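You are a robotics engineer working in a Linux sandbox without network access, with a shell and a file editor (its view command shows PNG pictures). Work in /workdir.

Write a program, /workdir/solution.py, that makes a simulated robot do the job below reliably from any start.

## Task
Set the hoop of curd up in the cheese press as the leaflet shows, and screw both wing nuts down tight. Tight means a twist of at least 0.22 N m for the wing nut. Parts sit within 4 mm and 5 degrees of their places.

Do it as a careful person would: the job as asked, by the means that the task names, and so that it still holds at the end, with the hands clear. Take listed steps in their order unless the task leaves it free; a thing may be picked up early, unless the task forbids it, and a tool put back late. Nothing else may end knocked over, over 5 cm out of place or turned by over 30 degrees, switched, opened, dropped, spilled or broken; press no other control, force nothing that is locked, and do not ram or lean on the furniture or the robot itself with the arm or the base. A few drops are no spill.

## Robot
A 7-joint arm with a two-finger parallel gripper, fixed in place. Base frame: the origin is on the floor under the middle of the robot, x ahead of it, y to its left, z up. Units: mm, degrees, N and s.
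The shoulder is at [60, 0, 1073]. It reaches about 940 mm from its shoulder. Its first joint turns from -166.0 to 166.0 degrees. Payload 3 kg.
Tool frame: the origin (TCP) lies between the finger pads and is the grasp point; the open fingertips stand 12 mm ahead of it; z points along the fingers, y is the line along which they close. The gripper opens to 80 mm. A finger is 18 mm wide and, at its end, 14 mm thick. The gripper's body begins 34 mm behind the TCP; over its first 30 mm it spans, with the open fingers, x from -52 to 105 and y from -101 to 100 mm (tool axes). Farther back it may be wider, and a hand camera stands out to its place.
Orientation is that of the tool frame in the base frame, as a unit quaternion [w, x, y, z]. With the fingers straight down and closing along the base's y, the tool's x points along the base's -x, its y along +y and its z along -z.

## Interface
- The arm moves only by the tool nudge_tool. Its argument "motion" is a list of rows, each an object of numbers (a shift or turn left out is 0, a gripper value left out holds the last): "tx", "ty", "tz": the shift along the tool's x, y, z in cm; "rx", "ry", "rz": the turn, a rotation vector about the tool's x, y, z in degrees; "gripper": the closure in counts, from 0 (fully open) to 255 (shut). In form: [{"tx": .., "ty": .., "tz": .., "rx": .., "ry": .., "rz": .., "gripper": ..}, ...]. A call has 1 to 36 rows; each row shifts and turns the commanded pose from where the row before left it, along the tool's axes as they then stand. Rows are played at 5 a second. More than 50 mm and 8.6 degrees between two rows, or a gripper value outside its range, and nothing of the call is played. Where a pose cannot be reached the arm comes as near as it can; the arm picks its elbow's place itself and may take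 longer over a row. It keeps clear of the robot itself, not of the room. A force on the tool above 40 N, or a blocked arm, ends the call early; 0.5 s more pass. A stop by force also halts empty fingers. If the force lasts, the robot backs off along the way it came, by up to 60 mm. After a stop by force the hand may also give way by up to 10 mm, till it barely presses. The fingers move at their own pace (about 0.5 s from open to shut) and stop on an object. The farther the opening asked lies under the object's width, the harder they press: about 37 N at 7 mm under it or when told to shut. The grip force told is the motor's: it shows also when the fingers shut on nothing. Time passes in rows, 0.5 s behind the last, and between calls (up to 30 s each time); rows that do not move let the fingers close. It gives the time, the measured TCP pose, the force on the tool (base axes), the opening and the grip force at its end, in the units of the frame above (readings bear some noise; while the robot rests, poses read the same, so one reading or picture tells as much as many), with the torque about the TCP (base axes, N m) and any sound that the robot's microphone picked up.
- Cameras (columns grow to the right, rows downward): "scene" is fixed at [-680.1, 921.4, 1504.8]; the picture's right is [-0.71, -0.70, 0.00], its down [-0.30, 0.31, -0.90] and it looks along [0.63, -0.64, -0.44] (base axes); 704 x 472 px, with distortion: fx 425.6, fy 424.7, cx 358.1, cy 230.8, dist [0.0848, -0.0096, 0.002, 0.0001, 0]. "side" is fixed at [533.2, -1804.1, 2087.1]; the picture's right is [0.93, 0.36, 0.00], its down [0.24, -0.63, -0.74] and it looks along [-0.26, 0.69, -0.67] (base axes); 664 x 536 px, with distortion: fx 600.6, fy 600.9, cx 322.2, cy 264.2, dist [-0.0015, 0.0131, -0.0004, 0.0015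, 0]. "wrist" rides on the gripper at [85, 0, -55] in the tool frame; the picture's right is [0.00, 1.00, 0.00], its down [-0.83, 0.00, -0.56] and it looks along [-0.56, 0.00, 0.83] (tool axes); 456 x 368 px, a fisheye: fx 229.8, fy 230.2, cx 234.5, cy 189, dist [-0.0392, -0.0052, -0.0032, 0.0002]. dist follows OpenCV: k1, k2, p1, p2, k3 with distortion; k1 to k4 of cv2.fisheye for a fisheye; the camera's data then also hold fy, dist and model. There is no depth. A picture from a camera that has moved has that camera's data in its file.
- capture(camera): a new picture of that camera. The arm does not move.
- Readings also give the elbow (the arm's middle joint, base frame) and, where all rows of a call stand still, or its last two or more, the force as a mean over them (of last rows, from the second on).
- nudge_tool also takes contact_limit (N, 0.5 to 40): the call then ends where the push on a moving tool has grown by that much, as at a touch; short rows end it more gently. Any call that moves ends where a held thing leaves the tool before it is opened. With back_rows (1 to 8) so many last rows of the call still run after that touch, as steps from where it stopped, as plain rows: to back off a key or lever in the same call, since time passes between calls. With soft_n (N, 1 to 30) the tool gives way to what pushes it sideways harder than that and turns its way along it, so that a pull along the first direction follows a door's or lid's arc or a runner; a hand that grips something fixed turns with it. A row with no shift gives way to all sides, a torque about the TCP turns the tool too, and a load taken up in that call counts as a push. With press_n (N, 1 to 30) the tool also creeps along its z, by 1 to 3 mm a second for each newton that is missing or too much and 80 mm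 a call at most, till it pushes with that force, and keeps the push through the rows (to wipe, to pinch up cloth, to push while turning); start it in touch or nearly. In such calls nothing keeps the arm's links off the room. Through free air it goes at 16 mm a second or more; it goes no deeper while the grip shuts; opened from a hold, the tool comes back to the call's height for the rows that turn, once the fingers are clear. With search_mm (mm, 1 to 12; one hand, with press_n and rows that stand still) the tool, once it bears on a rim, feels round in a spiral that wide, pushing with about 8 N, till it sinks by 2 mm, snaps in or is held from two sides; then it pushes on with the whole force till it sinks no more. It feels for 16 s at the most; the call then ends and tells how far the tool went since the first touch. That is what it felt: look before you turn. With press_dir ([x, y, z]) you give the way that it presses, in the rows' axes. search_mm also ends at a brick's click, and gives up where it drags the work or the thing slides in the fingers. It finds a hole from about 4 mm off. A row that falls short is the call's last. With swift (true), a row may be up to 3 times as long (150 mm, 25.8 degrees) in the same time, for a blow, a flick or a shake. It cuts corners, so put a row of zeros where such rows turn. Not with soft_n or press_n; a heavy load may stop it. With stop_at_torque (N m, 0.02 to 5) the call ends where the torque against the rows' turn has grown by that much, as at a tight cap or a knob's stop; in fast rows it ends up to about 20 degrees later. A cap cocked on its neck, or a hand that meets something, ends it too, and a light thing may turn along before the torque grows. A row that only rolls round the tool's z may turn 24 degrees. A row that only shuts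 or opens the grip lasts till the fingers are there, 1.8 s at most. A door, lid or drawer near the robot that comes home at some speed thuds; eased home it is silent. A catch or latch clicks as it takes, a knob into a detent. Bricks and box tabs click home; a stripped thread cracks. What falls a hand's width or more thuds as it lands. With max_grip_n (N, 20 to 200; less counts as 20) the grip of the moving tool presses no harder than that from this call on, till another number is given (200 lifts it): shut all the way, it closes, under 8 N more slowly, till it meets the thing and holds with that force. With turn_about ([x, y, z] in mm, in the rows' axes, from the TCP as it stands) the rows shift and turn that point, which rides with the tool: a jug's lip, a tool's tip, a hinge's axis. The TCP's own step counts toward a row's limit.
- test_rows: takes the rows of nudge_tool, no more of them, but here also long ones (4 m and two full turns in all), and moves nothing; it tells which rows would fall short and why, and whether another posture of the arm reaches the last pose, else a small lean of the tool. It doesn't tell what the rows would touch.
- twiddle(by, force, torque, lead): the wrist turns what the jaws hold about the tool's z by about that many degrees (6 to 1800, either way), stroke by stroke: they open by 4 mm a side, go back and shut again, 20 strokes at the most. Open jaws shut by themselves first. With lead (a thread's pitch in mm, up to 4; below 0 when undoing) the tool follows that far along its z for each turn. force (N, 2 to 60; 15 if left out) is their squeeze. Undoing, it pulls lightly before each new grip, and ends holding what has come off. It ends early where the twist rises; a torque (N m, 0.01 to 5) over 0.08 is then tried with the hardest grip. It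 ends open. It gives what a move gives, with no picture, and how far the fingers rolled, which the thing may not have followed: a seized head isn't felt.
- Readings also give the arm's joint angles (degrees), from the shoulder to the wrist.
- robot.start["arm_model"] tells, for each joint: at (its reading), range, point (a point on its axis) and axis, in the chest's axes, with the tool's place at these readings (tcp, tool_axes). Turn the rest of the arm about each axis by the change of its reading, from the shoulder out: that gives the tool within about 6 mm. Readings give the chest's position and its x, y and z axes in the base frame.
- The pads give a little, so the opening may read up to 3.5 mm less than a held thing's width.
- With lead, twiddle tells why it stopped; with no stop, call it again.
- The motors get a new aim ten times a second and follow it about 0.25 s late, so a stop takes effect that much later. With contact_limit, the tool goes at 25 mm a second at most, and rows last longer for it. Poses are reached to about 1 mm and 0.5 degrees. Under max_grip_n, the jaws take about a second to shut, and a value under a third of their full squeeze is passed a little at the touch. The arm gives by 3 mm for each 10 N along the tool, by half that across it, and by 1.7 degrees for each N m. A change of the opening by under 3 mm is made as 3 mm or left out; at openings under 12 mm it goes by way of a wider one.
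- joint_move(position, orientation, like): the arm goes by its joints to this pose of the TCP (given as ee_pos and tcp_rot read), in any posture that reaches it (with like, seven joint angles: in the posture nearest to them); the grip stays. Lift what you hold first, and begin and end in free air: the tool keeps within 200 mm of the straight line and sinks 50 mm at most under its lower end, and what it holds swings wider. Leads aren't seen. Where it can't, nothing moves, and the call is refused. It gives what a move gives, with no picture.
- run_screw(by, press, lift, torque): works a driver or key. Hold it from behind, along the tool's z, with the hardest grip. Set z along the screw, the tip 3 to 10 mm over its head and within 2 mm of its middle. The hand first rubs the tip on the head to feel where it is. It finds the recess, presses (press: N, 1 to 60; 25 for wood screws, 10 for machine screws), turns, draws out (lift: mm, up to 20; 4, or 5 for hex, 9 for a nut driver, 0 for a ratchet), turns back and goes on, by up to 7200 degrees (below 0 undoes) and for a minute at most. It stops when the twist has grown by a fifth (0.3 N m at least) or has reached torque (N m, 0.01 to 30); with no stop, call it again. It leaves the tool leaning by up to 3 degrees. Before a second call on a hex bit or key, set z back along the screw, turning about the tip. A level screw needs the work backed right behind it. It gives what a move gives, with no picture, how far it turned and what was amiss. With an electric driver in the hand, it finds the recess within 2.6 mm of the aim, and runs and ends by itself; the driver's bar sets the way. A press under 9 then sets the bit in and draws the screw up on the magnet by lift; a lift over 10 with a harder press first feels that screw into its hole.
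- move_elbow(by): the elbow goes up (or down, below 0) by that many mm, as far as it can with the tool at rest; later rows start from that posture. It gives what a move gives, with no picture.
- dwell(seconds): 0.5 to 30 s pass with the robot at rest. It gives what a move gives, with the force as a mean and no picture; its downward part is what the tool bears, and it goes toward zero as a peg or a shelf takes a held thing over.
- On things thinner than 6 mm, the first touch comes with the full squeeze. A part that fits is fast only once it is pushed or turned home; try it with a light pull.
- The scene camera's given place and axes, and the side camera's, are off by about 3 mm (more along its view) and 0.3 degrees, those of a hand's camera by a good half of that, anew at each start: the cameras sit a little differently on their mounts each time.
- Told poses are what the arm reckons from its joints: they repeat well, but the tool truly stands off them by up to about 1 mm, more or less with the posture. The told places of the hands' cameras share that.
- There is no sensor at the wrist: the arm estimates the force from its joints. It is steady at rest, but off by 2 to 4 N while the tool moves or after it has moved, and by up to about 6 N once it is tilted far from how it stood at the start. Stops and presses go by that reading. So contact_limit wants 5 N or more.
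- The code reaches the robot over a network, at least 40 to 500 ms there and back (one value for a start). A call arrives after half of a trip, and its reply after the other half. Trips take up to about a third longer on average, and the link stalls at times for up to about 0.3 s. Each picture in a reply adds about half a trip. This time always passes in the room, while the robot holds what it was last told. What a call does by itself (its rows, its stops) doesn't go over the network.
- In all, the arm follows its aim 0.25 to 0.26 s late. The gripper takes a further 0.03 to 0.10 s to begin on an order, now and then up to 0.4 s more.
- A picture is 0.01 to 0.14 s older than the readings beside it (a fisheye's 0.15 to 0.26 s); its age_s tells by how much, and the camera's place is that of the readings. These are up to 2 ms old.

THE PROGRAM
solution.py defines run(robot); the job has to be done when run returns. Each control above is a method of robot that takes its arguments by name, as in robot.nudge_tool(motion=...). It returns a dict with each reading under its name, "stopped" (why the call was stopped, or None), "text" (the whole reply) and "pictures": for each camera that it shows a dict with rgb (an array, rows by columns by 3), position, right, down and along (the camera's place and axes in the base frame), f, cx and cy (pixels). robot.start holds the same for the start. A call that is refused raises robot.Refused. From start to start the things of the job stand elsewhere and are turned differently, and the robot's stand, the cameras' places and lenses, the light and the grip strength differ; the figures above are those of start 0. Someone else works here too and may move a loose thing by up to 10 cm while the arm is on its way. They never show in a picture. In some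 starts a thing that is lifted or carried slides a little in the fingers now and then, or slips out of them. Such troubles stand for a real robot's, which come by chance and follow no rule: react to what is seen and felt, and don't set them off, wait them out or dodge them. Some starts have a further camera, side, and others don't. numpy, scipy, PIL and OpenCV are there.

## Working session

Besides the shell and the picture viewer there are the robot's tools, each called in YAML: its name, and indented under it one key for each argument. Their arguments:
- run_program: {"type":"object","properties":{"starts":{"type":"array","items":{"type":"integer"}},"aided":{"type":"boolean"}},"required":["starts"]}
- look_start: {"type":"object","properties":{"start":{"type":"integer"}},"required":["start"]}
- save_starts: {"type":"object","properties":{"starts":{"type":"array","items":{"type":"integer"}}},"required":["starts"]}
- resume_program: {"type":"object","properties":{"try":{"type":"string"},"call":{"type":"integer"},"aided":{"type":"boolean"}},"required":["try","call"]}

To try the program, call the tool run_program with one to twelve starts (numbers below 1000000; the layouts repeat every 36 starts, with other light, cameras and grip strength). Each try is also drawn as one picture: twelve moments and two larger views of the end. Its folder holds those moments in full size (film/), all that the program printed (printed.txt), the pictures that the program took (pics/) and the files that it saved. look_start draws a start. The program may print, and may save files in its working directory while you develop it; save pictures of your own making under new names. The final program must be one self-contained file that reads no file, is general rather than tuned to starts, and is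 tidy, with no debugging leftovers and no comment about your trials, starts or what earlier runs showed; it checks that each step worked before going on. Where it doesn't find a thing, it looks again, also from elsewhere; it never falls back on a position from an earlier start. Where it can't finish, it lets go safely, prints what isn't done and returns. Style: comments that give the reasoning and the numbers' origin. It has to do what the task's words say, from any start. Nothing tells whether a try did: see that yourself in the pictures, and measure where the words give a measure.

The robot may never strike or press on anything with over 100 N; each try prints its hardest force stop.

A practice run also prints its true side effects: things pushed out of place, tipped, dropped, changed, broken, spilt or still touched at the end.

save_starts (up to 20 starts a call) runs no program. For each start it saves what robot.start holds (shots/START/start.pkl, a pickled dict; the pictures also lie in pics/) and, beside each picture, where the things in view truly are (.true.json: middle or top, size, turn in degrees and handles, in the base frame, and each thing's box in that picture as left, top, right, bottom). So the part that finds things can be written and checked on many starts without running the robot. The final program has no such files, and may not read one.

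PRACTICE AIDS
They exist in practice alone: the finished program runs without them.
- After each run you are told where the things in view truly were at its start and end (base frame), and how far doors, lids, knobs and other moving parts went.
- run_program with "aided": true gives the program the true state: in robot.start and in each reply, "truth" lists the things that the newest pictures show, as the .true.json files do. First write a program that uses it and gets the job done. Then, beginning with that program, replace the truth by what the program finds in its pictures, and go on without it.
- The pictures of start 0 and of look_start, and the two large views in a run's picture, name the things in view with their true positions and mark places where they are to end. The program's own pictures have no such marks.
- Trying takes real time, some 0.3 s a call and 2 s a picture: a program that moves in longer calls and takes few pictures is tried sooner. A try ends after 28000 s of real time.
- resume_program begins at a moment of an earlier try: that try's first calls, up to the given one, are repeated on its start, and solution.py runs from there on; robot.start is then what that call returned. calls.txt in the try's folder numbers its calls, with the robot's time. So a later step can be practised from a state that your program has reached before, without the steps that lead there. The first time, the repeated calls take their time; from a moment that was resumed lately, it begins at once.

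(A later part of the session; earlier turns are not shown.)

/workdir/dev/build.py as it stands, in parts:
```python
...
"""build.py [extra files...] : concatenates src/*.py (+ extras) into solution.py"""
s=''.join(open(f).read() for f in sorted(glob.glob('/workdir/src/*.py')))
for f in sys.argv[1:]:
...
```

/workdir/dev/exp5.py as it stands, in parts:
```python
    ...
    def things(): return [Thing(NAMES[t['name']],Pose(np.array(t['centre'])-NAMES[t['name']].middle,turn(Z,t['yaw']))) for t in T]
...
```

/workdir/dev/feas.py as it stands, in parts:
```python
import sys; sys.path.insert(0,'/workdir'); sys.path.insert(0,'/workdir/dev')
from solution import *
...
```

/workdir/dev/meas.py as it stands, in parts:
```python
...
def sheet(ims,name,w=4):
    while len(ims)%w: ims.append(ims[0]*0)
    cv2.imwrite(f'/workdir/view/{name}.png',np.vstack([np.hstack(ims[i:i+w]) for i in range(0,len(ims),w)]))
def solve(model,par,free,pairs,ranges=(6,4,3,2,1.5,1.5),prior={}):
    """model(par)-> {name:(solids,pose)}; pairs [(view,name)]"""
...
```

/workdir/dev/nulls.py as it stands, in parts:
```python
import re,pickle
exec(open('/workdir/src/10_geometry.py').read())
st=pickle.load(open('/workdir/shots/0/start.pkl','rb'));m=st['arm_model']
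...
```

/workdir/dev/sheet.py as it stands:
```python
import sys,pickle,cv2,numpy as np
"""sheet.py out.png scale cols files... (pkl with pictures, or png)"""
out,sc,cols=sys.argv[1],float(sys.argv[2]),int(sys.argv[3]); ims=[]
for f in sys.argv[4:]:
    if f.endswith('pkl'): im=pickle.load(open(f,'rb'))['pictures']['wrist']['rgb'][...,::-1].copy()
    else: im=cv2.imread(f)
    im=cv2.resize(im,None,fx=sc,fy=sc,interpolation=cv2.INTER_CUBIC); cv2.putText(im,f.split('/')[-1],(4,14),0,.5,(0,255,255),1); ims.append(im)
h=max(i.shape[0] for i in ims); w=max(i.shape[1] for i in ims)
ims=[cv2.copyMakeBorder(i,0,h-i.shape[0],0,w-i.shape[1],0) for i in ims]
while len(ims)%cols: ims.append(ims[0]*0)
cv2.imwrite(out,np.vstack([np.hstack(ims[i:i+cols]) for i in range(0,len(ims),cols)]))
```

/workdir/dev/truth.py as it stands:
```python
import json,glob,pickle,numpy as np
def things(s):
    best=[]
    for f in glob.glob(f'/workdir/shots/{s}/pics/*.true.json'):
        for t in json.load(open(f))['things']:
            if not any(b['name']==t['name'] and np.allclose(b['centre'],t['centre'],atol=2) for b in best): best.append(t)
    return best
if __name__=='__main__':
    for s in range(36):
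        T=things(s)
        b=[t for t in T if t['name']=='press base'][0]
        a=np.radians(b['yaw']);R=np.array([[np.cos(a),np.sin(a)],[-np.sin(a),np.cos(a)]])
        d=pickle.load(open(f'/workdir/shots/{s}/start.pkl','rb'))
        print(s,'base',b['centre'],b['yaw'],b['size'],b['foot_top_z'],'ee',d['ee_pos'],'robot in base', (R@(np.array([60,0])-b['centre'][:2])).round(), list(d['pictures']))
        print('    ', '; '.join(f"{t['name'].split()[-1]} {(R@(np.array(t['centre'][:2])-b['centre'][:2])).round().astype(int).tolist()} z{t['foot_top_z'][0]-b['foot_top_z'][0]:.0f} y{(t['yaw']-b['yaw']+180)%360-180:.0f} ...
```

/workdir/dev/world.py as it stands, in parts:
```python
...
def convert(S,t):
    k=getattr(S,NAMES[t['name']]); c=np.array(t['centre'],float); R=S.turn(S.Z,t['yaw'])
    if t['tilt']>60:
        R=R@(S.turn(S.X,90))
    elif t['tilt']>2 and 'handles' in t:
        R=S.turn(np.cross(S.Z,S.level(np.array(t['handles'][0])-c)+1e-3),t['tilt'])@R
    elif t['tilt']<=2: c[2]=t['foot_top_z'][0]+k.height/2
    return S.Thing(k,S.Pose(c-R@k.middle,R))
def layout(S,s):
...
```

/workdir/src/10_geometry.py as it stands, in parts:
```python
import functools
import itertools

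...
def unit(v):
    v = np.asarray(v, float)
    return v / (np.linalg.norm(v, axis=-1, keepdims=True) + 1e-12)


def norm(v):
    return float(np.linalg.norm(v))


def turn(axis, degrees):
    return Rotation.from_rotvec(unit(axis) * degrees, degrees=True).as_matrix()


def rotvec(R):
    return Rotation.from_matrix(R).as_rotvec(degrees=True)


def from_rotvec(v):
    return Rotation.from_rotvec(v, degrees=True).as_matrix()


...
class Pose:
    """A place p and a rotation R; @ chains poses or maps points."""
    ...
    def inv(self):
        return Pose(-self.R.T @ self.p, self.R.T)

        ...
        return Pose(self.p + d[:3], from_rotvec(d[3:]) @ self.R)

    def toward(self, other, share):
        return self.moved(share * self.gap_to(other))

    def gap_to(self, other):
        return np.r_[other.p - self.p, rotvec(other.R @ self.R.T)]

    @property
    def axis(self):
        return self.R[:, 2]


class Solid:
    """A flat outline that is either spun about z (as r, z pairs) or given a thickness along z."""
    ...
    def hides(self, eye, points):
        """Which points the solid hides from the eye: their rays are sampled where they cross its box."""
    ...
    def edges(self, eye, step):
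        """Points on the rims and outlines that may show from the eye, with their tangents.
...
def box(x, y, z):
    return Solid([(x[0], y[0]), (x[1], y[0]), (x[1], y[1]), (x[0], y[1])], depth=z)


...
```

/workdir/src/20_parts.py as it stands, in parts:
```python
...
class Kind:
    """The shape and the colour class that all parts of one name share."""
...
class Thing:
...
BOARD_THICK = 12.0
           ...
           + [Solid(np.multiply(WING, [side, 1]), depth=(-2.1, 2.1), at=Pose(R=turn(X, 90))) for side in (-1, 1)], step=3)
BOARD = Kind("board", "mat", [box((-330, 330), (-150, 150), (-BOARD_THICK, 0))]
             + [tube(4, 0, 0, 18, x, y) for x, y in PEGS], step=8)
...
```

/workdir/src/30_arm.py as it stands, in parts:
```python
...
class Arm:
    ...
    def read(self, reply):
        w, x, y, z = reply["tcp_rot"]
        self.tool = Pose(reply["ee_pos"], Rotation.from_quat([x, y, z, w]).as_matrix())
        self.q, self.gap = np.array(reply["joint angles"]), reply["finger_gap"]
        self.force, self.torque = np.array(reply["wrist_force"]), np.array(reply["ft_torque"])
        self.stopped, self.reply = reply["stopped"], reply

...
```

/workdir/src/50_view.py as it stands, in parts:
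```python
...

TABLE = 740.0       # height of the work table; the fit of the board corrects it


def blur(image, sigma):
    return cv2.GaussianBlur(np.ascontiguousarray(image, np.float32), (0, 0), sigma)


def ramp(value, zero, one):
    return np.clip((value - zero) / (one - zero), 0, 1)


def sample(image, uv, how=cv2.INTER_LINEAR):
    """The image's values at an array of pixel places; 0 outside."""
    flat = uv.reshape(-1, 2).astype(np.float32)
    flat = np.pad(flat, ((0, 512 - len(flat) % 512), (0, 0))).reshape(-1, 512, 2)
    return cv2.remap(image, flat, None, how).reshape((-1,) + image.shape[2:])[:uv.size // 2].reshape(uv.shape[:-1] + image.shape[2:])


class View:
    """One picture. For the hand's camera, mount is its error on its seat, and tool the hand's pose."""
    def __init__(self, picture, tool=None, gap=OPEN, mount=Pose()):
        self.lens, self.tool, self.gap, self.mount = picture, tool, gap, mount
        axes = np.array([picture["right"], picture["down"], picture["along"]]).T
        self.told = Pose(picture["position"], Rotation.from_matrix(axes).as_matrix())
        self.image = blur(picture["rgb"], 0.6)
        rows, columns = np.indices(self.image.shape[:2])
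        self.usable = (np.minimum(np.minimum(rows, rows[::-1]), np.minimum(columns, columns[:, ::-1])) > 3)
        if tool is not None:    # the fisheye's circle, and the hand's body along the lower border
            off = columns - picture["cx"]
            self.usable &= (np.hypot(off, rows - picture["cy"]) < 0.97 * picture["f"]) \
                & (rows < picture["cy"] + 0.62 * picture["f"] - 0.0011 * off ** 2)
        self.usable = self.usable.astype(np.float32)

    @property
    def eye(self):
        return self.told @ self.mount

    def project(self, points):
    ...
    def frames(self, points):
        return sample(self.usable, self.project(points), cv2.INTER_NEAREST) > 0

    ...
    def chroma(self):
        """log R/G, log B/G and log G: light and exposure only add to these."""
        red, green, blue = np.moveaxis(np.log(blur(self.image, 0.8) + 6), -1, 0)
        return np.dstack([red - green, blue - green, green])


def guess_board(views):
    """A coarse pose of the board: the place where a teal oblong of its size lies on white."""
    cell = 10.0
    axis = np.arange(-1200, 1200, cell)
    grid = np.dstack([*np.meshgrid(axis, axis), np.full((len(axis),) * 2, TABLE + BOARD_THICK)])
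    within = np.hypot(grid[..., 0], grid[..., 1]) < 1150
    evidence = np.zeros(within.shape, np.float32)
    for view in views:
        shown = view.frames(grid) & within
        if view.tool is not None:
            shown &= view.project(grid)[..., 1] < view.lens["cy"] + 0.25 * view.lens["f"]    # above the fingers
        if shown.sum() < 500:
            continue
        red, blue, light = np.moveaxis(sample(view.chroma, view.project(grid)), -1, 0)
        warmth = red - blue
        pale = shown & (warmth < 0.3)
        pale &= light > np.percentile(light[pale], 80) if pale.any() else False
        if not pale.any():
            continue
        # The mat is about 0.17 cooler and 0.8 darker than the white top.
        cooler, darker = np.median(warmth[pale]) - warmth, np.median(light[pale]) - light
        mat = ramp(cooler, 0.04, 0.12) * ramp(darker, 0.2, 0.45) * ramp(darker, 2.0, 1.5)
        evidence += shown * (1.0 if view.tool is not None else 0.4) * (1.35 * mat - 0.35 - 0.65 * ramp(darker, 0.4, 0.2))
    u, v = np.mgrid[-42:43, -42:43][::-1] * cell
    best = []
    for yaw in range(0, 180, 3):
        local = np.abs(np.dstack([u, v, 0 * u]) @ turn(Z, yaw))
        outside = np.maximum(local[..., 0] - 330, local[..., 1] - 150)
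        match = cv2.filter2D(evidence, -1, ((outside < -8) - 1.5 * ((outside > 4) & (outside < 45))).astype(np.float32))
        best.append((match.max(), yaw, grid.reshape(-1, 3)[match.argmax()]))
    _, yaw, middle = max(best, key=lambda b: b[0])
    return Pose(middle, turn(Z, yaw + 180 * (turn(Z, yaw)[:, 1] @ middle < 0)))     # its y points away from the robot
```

```bash
cd /workdir; python3 dev/sheet.py view/a.png 1 4 runs/013_start47/sv*.pkl runs/013_start69/sv2.pkl runs/013_start57/sv0.pkl runs/013_start47/cl*nut.pkl  runs/013_start57/cl*nut.pkl runs/013_start69/cl*block.pkl runs/013_start57/cl*spring.pkl; ls runs/013_start47
```

```text
calls.txt
cl0_follower.pkl
cl1_spring.pkl
cl2_nut.pkl
cl3_block.pkl
cl4_nut.pkl
cl5_spring.pkl
cl6_pan.pkl
film
film.png
pics
printed.txt
solution.py
start.pkl
sv0.pkl
sv1.pkl
sv2.pkl
```

View /workdir/view/a.png

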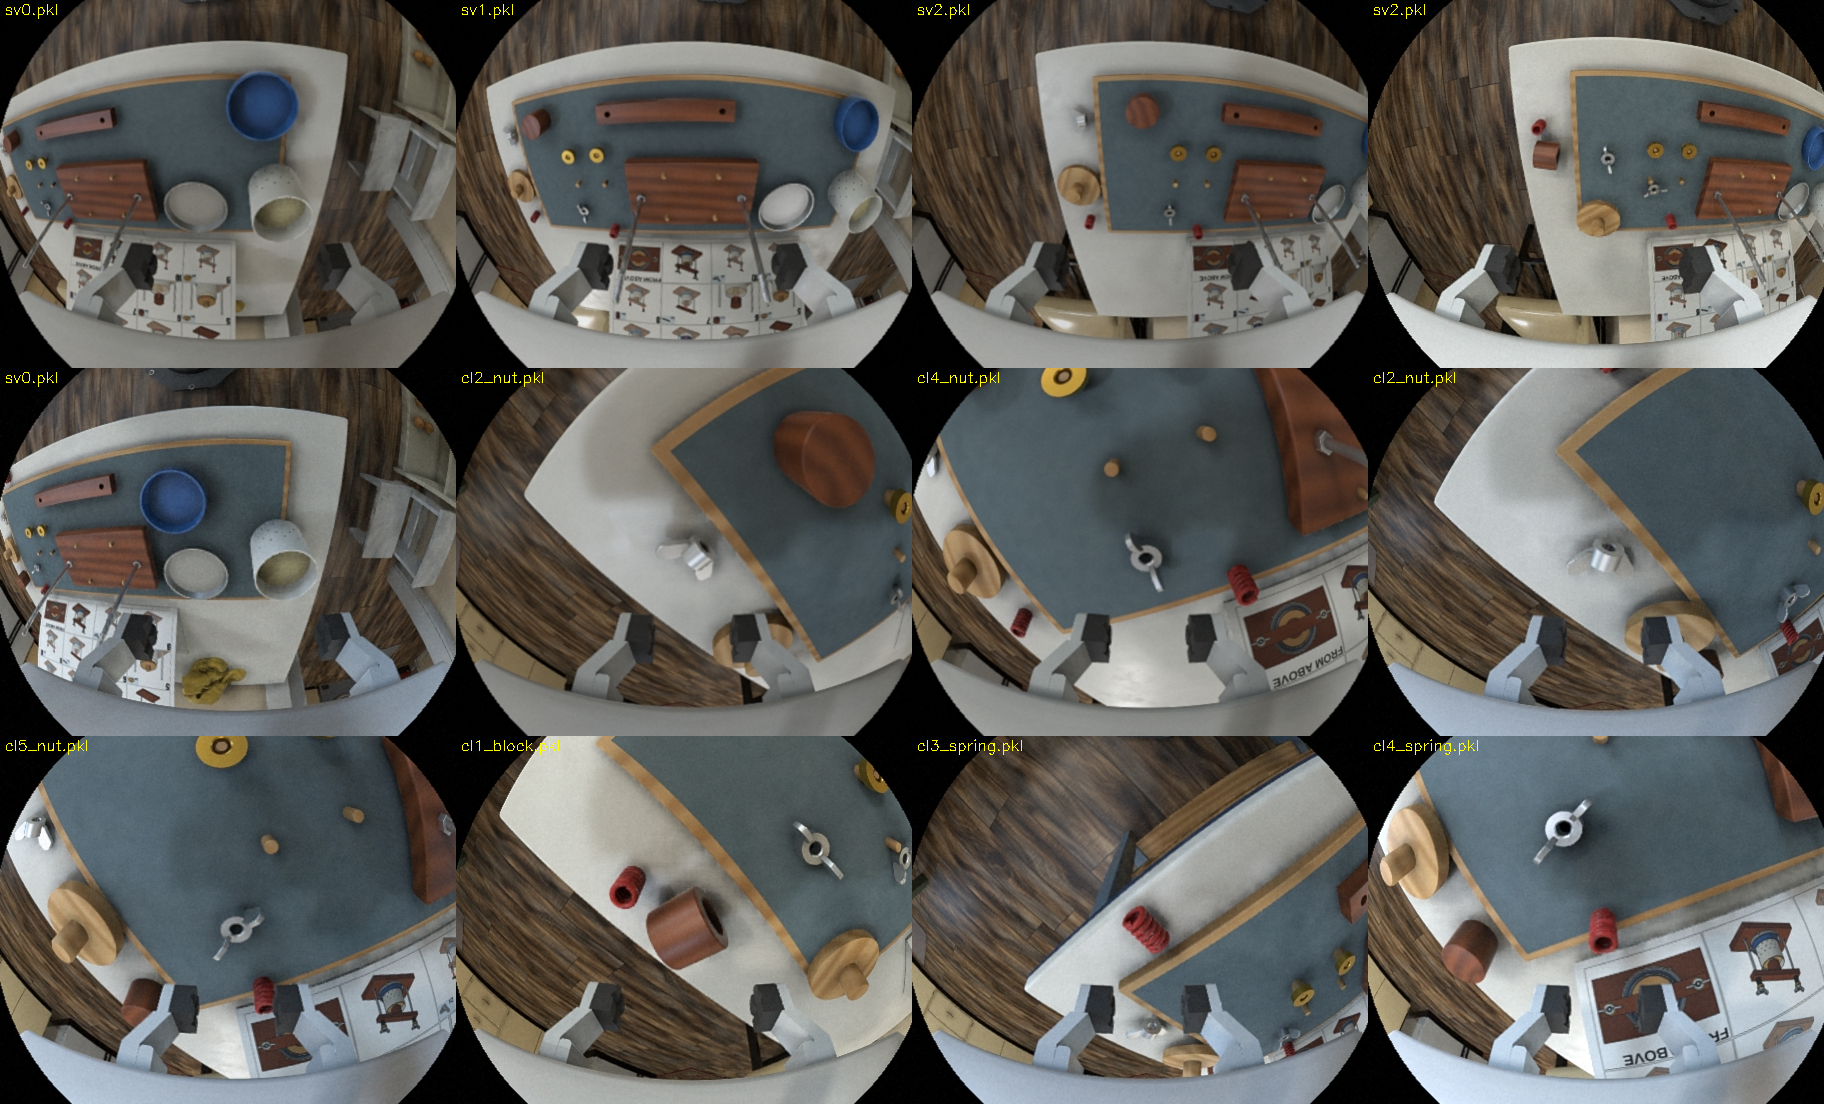

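```bash
cd /workdir
python3 - <<'E'
s=open('/workdir/src/50_view.py').read()
s=s.replace('''        return np.dstack([red - green, blue - green, green])

''','''        return np.dstack([red - green, blue - green, green])

    @functools.cached_property
    def slopes(self):
        """The colour's change along columns and rows, scaled so that the grain gives about 1."""
        slopes = [cv2.Scharr(self.image, cv2.CV_32F, *order) for order in ((1, 0), (0, 1))]
        grain = np.percentile(np.sqrt((slopes[0] ** 2 + slopes[1] ** 2).sum(2))[self.usable > 0], 25)
        return [s / max(grain, 0.5 * self.image.mean()) for s in slopes]

    @functools.cached_property
    def lines(self):
        """For 8 directions of the normal: how surely an edge of that direction runs through each pixel."""
        du, dv = self.slopes
        uu, uv, vv = (du * du).sum(2), (du * dv).sum(2), (dv * dv).sum(2)
        strength, way = np.sqrt(uu + vv), 0.5 * np.arctan2(2 * uv, uu - vv)
        grid, across = np.dstack(np.indices(uu.shape)[::-1]), np.dstack([np.cos(way), np.sin(way)])
        crest = (strength >= sample(strength, grid + across)) & (strength >= sample(strength, grid - across))
        sure = crest * ramp(strength, 1.8, 5.0)
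        maps = [sure * ramp(np.abs(np.cos(way - k * np.pi / 8)), 0.8, 0.95) for k in range(8)]
        return np.array([np.minimum(blur(m, 1.2) * 3.2, 1) for m in maps])

    def likeness(self, colour, white):
        """How well each pixel's hue and saturation fit a colour class."""
        red, blue = np.moveaxis(self.chroma[..., :2] - white, -1, 0)
        hue, spread, least = COLOURS[colour]
        off = (np.degrees(np.arctan2(blue, red)) - hue + 180) % 360 - 180
        saturation = np.hypot(red, blue)
        if colour == "plain":
            return ramp(saturation, 0.25, 0.15) * (1 - self.likeness("mat", white))
        return (ramp(np.abs(off), 1.6 * spread, 0.8 * spread) * ramp(saturation, 0.6 * least, least)).astype(np.float32)

    def outline(self, thing, others, pixels=3.0):
        """The thing's edges that show, every few pixels: points, and unit normals in the picture."""
        eye = self.eye.p
        step = pixels * min(norm(thing.middle - eye), 450) / self.lens["f"] * max(1, thing.kind.reach / 70)
        points, tangents, lifted = (np.vstack(column) for column in
                                    zip(*(s.edges(thing.pose.inv() @ eye, step) for s in thing.kind.solids)))
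        shown = self.shows(thing.pose @ lifted, [thing] + others)
        points, tangents = thing.pose @ points[shown], tangents[shown] @ thing.pose.R.T
        along = unit(self.project(points + 0.1 * tangents) - self.project(points))
        return points, along[:, ::-1] * [1, -1]

    def shows(self, points, things):
        shown = self.frames(points)
        for thing in things + self.hand:
            if shown.any():
                shown[shown] = ~thing.hides(self.eye.p, points[shown])
        return shown

    def flow(self, points, centre):
        """Pixels that each point moves per mm of shift and per degree of turn about the centre."""
        at = self.project(points)
        shift = np.stack([self.project(points + 0.05 * e) - at for e in (X, Y, Z)], -1) / 0.05
        return at, np.concatenate([shift, np.radians(np.cross((points - centre)[:, None], shift))], -1)

    def crossings(self, at, normals, span):
        """Edges of the picture along each normal: their offsets in pixels, and how sure each is."""
        offsets = np.arange(-span - 0.5, span + 0.51, 0.5)
        du, dv = (sample(s, at[:, None] + offsets[:, None] * normals[:, None], cv2.INTER_CUBIC) for s in self.slopes)
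        nu, nv = normals.T[..., None, None]
        across, along = (np.linalg.norm(v, axis=2) for v in (du * nu + dv * nv, du * nv - dv * nu))
        before, here, after = across[:, :-2], across[:, 1:-1], across[:, 2:]
        crest = (here > before) & (here >= after)
        exact = offsets[1:-1] + 0.25 * crest * (after - before) / np.maximum(2 * here - before - after, 1e-6)
        return exact, crest * ramp(here, 1.5, 6.0) * ramp(along[:, 1:-1] / (here + 1e-6), 0.8, 0.4)

''')
s=s.replace('''        self.usable = self.usable.astype(np.float32)
''','''        self.usable = self.usable.astype(np.float32)
        self.hand = [] if tool is None else self.fingers(FINGER_SHADE)

    def fingers(self, kind):
        return [Thing(kind, self.tool @ Pose(R=turn(Z, a)) @ Pose(Y * self.gap / 2)) for a in (0, 180)]
''')
s=s.replace('''corrects it
''','''corrects it
# Hue in degrees round the table's white, its spread, and the least saturation, all in log chroma.
COLOURS = {"dark wood": (-26, 12, 0.25), "light wood": (-56, 10, 0.25), "brass": (-73, 10, 0.4), "red": (0, 12, 0.35),
           "blue": (130, 25, 0.3), "mat": (151, 45, 0.08), "plain": (0, 0, 0)}
''')
open('/workdir/src/50_view.py','w').write(s)
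s=open('/workdir/src/20_parts.py').read()
s+='''
# A finger, from its pad's face outward, and a slightly larger shape for what it hides.
UPRIGHT = Pose(R=[[0, 0, 1], [1, 0, 0], [0, 1, 0]])
FINGER = Kind("finger", "plain", [Solid([(9.2, -4), (9.2, 10.5), (14.5, 10.5), (14.5, -4), (15.6, -4.1), (26.6, -21.7),
                                         (26.6, -35), (18.2, -35), (18.2, -21.7), (8.8, -4.1)], (-9, 9), UPRIGHT)])
FINGER_SHADE = Kind("finger", "plain", [Solid([(-0.3, -5), (-0.3, 12.5), (16, 12.5), (17, -3), (28, -20), (28, -35),
                                               (12, -35), (12, -20), (8, -5)], (-10, 10), UPRIGHT)])
'''
s=s.replace('''BOARD = Kind("board", "mat", [box((-330, 330), (-150, 150), (-BOARD_THICK, 0))]''','''BOARD = Kind("board", "mat", [box((-330, 330), (-150, 150), (-BOARD_THICK, 0)), box((-322, 322), (-142, 142), (-0.1, 0))]''')
open('/workdir/src/20_parts.py','w').write(s)
E
cat > src/55_fit.py <<'E'


# ---------------------------------------------------------------- fitting shapes to pictures

class Mover:
    """Things that a fit moves as one. spread says how far they may be off: mm and degrees, in the given axes."""

    def __init__(self, things, spread, axes=np.eye(3), centre=None):
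        self.things, self.moved = things, np.zeros(6)
        self.centre = things[0].middle if centre is None else centre
        self.basis = np.kron(np.eye(2), axes) * spread

    def move(self, amount):
        d = self.basis @ amount
        step = Pose(self.centre + d[:3], from_rotvec(d[3:])) @ Pose(-self.centre)
        for thing in self.things:
            thing.pose = step @ thing.pose
        self.centre, self.moved = self.centre + d[:3], self.moved + amount


def fit(views, movers, others=(), spans=(4.0, 2.0, 1.5), mount=None):
    """Moves the movers till their edges lie on those of the pictures.

    Each edge point is drawn toward the picture's edges near it, the nearer the harder, and the reach
    of that pull shrinks from span to span. mount, a Mover in the camera's axes, frees the camera too."""
    everything = [t for m in movers for t in m.things] + list(others)
    free = movers + [mount] * (mount is not None)
    for span in spans:
        rows = []
        for view in views:
            pairs = [(k, m, t, view, [o for o in everything if o is not t]) for k, m in enumerate(movers) for t in m.things]
            if mount is not None:
                pairs += [(None, None, finger, view.bare(), []) for finger in view.fingers(FINGER)]
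            for k, mover, thing, seen_in, hiding in pairs:
                points, normals = seen_in.outline(thing, hiding, 3.0 if mover else 1.5)
                if mover is None:   # only a finger's near face and its last 40 mm are modelled well
                    local = view.tool.inv() @ points
                    near = (local[:, 0] > 8) & (local[:, 2] > -28)
                    points, normals = points[near], normals[near]
                if len(points) < 5:
                    continue
                at, flow = view.flow(points, view.eye.p)
                pull = np.einsum("ni,nij->nj", normals, flow)
                jacobian = np.zeros((len(points), len(free), 6))
                if mount is not None:
                    jacobian[:, -1] = -pull @ np.kron(np.eye(2), view.eye.R) @ mount.basis
                if mover is not None:
                    pull[:, 3:] = np.radians(np.cross(points - mover.centre, pull[:, :3]))
                    jacobian[:, k] = pull @ mover.basis
                # Neighbours share their errors, so an outline counts as about 40 points at the most.
                rows.append((jacobian.reshape(len(points), -1), *view.crossings(at, normals, 1.5 * span),
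                             np.full(len(points), min(1.0, 40 / len(points)))))
        if not rows:
            return
        jacobian, offsets, sure, share = (np.concatenate(column) for column in zip(*rows))
        moved = np.concatenate([m.moved for m in free])
        amount = np.zeros(len(moved))
        for blur_px in np.geomspace(span * 0.7, max(span * 0.3, 0.5), 8):
            claim = sure * np.exp(-0.5 * ((offsets - (jacobian @ amount)[:, None]) / blur_px) ** 2)
            total = claim.sum(1) + 1e-9
            weight = share * total / (total + 0.25) / blur_px ** 2
            amount = np.linalg.solve(jacobian.T @ (jacobian * weight[:, None]) + np.eye(len(moved)),
                                     jacobian.T @ (weight * (claim * offsets).sum(1) / total) - moved)
        for mover, part in zip(free, amount.reshape(-1, 6)):
            mover.move(part)
        for view in views if mount is not None else ():
            view.mount = mount.things[0].pose


def slide(views, mover, steps, others):
    """Of many small moves (rows of mm and degrees in the base's axes), the one that meets most edges, and its score."""
    votes, count = np.zeros(len(steps)), 0
    for view, thing in itertools.product(views, mover.things):
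        points, normals = view.outline(thing, [o for o in mover.things + others if o is not thing])
        if len(points):
            at, flow = view.flow(points, mover.centre)
            way = np.round(np.arctan2(normals[:, 1], normals[:, 0]) * 8 / np.pi).astype(int) % 8
            u, v = np.moveaxis(at[..., None] + flow @ steps.T + 0.5, 1, 0).astype(int)
            _, height, width = view.lines.shape
            votes += view.lines[way[:, None], np.clip(v, 0, height - 1), np.clip(u, 0, width - 1)].sum(0)
            count += len(points)
    return steps[votes.argmax()], votes.max() / (count + 10)


def agreement(views, thing, others):
    """The share of the thing's edge points that have an edge of the picture within a pixel, and their number."""
    hits = [np.zeros(0)]
    for view in views:
        points, normals = view.outline(thing, others, 2.0)
        if len(points):
            offsets, sure = view.crossings(view.project(points), normals, 2.0)
            hits.append((np.sqrt(sure) * np.exp(-0.5 * (offsets / 0.8) ** 2)).max(1))
    hits = np.concatenate(hits)
    return hits.sum() / (len(hits) + 5), len(hits)
E
python3 - <<'E'
s=open('/workdir/src/50_view.py').read()
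s=s.replace('''    @property
    def eye(self):''','''    def bare(self):
        """The same view with nothing hidden by the fingers, to look at the fingers themselves."""
        view = copy.copy(self)
        view.hand = []
        return view

    @property
    def eye(self):''')
open('/workdir/src/50_view.py','w').write(s)
s=open('/workdir/src/10_geometry.py').read()
s=s.replace("import functools\n","import copy\nimport functools\n")
open('/workdir/src/10_geometry.py','w').write(s)
E
cat > dev/vis.py <<'E'
import sys,time,glob,pickle,os; sys.path[:0]=['/workdir','/workdir/dev']
import numpy as np, cv2, types
np.set_printoptions(precision=2,suppress=True,linewidth=200)
S=types.ModuleType('S'); exec(compile(''.join(open(f).read() for f in sorted(glob.glob('/workdir/src/*.py'))),'src','exec'),S.__dict__)
import world
def load(f,mount=None):
    d=pickle.load(open(f,'rb')); v=S.View(d['pictures']['wrist'],S.Pose(d['ee'],d['R']),d['gap'],mount or S.Pose()); v.name=f.split('/')[-1][:-4]; v.truth=d.get('truth'); return v
def truths(v): return [world.convert(S,t) for t in v.truth if t['name'] in world.NAMES]
def draw(v,things,others=(),size=300,whole=False,dots=True,pad=8):
    pts=np.vstack([v.project((v.bare() if t.kind is S.FINGER else v).outline(t,[o for o in list(things)+list(others) if o is not t],2.0)[0]) for t in things])
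    if whole or not len(pts): c=np.array([228,184]);h=228
    else: c=((pts.min(0)+pts.max(0))/2).astype(int); h=int(max(np.ptp(pts,axis=0))/2+pad)
    z=size/(2*h); M=np.array([[z,0,-(c[0]-h)*z],[0,z,-(c[1]-h)*z]])
    im=cv2.warpAffine(np.ascontiguousarray(v.lens['rgb'][...,::-1]),M,(size,size),flags=cv2.INTER_CUBIC)
    for u in (pts@M[:,:2].T+M[:,2]) if dots else []: cv2.circle(im,(int(u[0]*8),int(u[1]*8)),6,(0,255,0),-1,cv2.LINE_AA,3)
    return im
def label(im,s): cv2.putText(im,s,(3,12),0,.42,(0,0,0),3); cv2.putText(im,s,(3,12),0,.42,(0,255,255),1); return im
def sheet(ims,name='a',w=6):
    ims=list(ims)
    while len(ims)%w: ims.append(ims[0]*0)
    cv2.imwrite(f'/workdir/view/{name}.png',np.vstack([np.hstack(ims[i:i+w]) for i in range(0,len(ims),w)]))
def mvec(m): return np.r_[m.p,S.rotvec(m.R)]
def mounter(p=None,spread=(1.5,1.5,2,.25,.25,.25)): return S.Mover([S.Thing(S.FINGER,p or S.Pose())],spread,centre=np.zeros(3))
E
cat > /tmp/a.py <<'E'
from vis import *
ims=[]
for d in sorted(glob.glob('/workdir/runs/013_*')):
    s=int(d.split('start')[1]); V=[load(f) for f in sorted(glob.glob(d+'/sv*.pkl'))]; C=[load(f) for f in sorted(glob.glob(d+'/cl*.pkl'))]
    b,P=world.layout(S,s); base=[t for t in P if t.kind is S.BASE][0]; b0=base.pose; bb=b.pose
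    m=mounter(); t=time.time()
    S.fit(V,[S.Mover([b],(5,5,.3,.02,.02,1)),S.Mover([base],(5,5,.3,.02,.02,1))],[p for p in P if p is not base],mount=m); t=time.time()-t
    print(s,'survey',mvec(m.things[0].pose),b0.gap_to(base.pose)[[0,1,2,5]],bb.gap_to(b.pose)[[0,1,2,5]],round(t,1))
    if s==47: ims+=[draw(V[1],[b,base],P,600,True),draw(V[1],V[1].fingers(S.FINGER)[:1],size=600),draw(C[2],C[2].fingers(S.FINGER)[1:],size=600)]
    b,P=world.layout(S,s); m=mounter(); F=[t for t in P if t.kind in(S.BASE,S.CUP,S.HOOP,S.BAR,S.COLLAR,S.BLOCK) and t.tilt<1]
    for v in V+C: v.mount=S.Pose()
    sv=S.View.fingers; S.View.fingers=lambda s,k:[]
    S.fit(V+C,[S.Mover([t],(.3,.3,.1,.02,.02,.1)) for t in F],[p for p in P if p not in F],mount=m); S.View.fingers=sv
    print('   truth ',mvec(m.things[0].pose))
sheet(ims,w=3)
E
cd dev; PYTHONPATH=/workdir/dev python3 /tmp/a.py
```

```text
Traceback (most recent call last):
  File "/tmp/a.py", line 1, in <module>
    from vis import *
  File "/workdir/dev/vis.py", line 2, in <module>
    import numpy as np, cv2, types
ModuleNotFoundError: No module named 'cv2'
```

View /workdir/view/a.png

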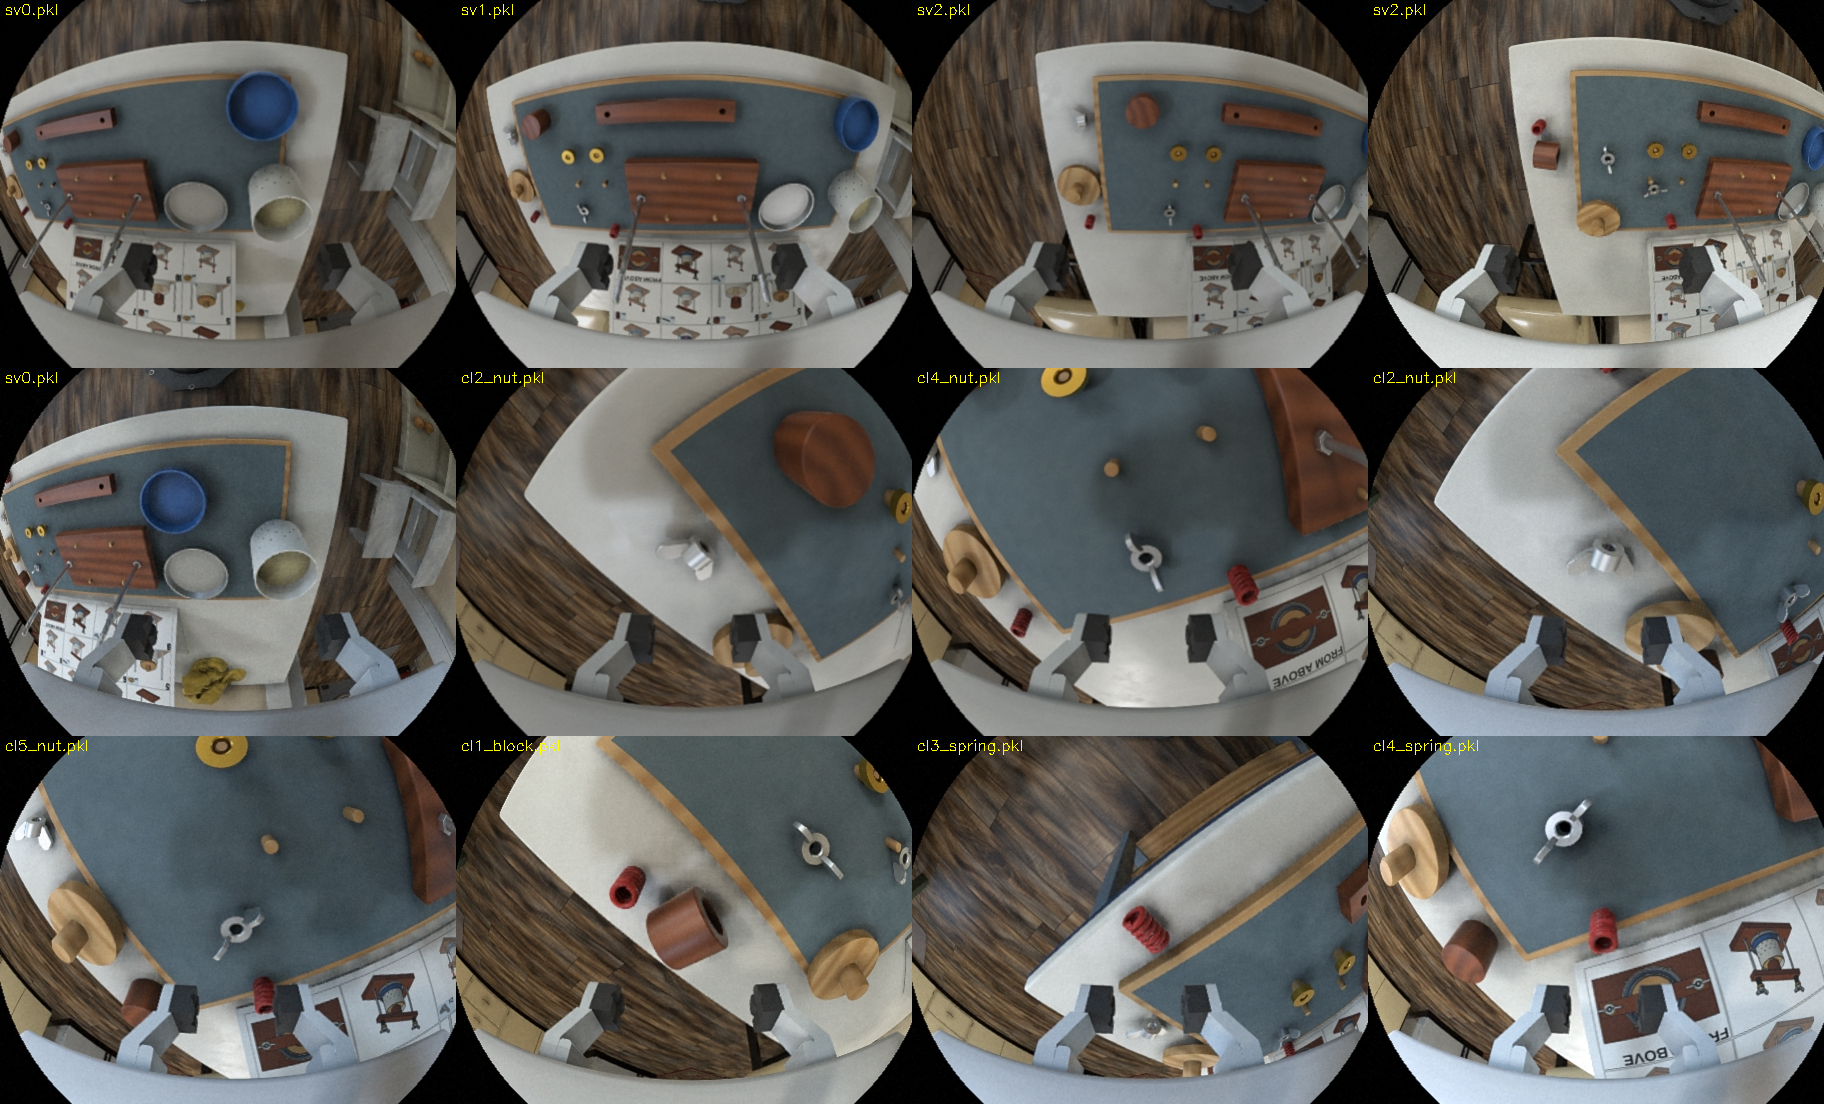

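```bash
cd /workdir/dev; cp /tmp/a.py t1.py; python3 t1.py
```

```text
38 survey [-2.85  0.06 -0.48 -0.21 -0.07  0.  ] [-0.03 -1.57 -0.16  0.18] [-0.61 -0.59 -0.37 -0.09] 0.2
   truth  [-2.05  1.16 -1.07 -0.18 -0.07 -0.01]
47 survey [-1.15  1.88  0.4  -0.35  0.15 -0.22] [ 0.43 -0.74 -0.12  0.26] [-0.77  0.41 -0.27  0.07] 0.2
   truth  [-0.81  3.95 -0.79 -0.05  0.15 -0.28]
57 survey [-0.33  0.57  0.21 -0.12 -0.1   0.08] [ 1.37  0.3  -0.24  0.24] [ 1.29 -0.17 -0.29  0.01] 0.2
   truth  [-0.46  0.23 -0.67 -0.15 -0.    0.05]
60 survey [-0.78  1.59  2.9  -0.09 -0.03  0.23] [-0.9  -0.95 -0.21  0.42] [-0.63 -0.64 -0.25 -0.01] 0.2
   truth  [-0.63  1.57  2.54 -0.25  0.04  0.23]
64 survey [-0.78 -0.77 -0.15 -0.16  0.06 -0.06] [ 0.33 -1.05 -0.1  -0.06] [ 0.39 -0.39 -0.27 -0.05] 0.2
   truth  [-0.66 -0.62 -0.27 -0.25  0.13 -0.06]
69 survey [ 2.63  0.48  0.91 -0.19  0.03 -0.07] [ 1.36  0.28 -0.24  0.07] [ 0.93  0.62 -0.23  0.03] 0.2
   truth  [ 1.94  0.71 -0.37 -0.1   0.12 -0.14]
```

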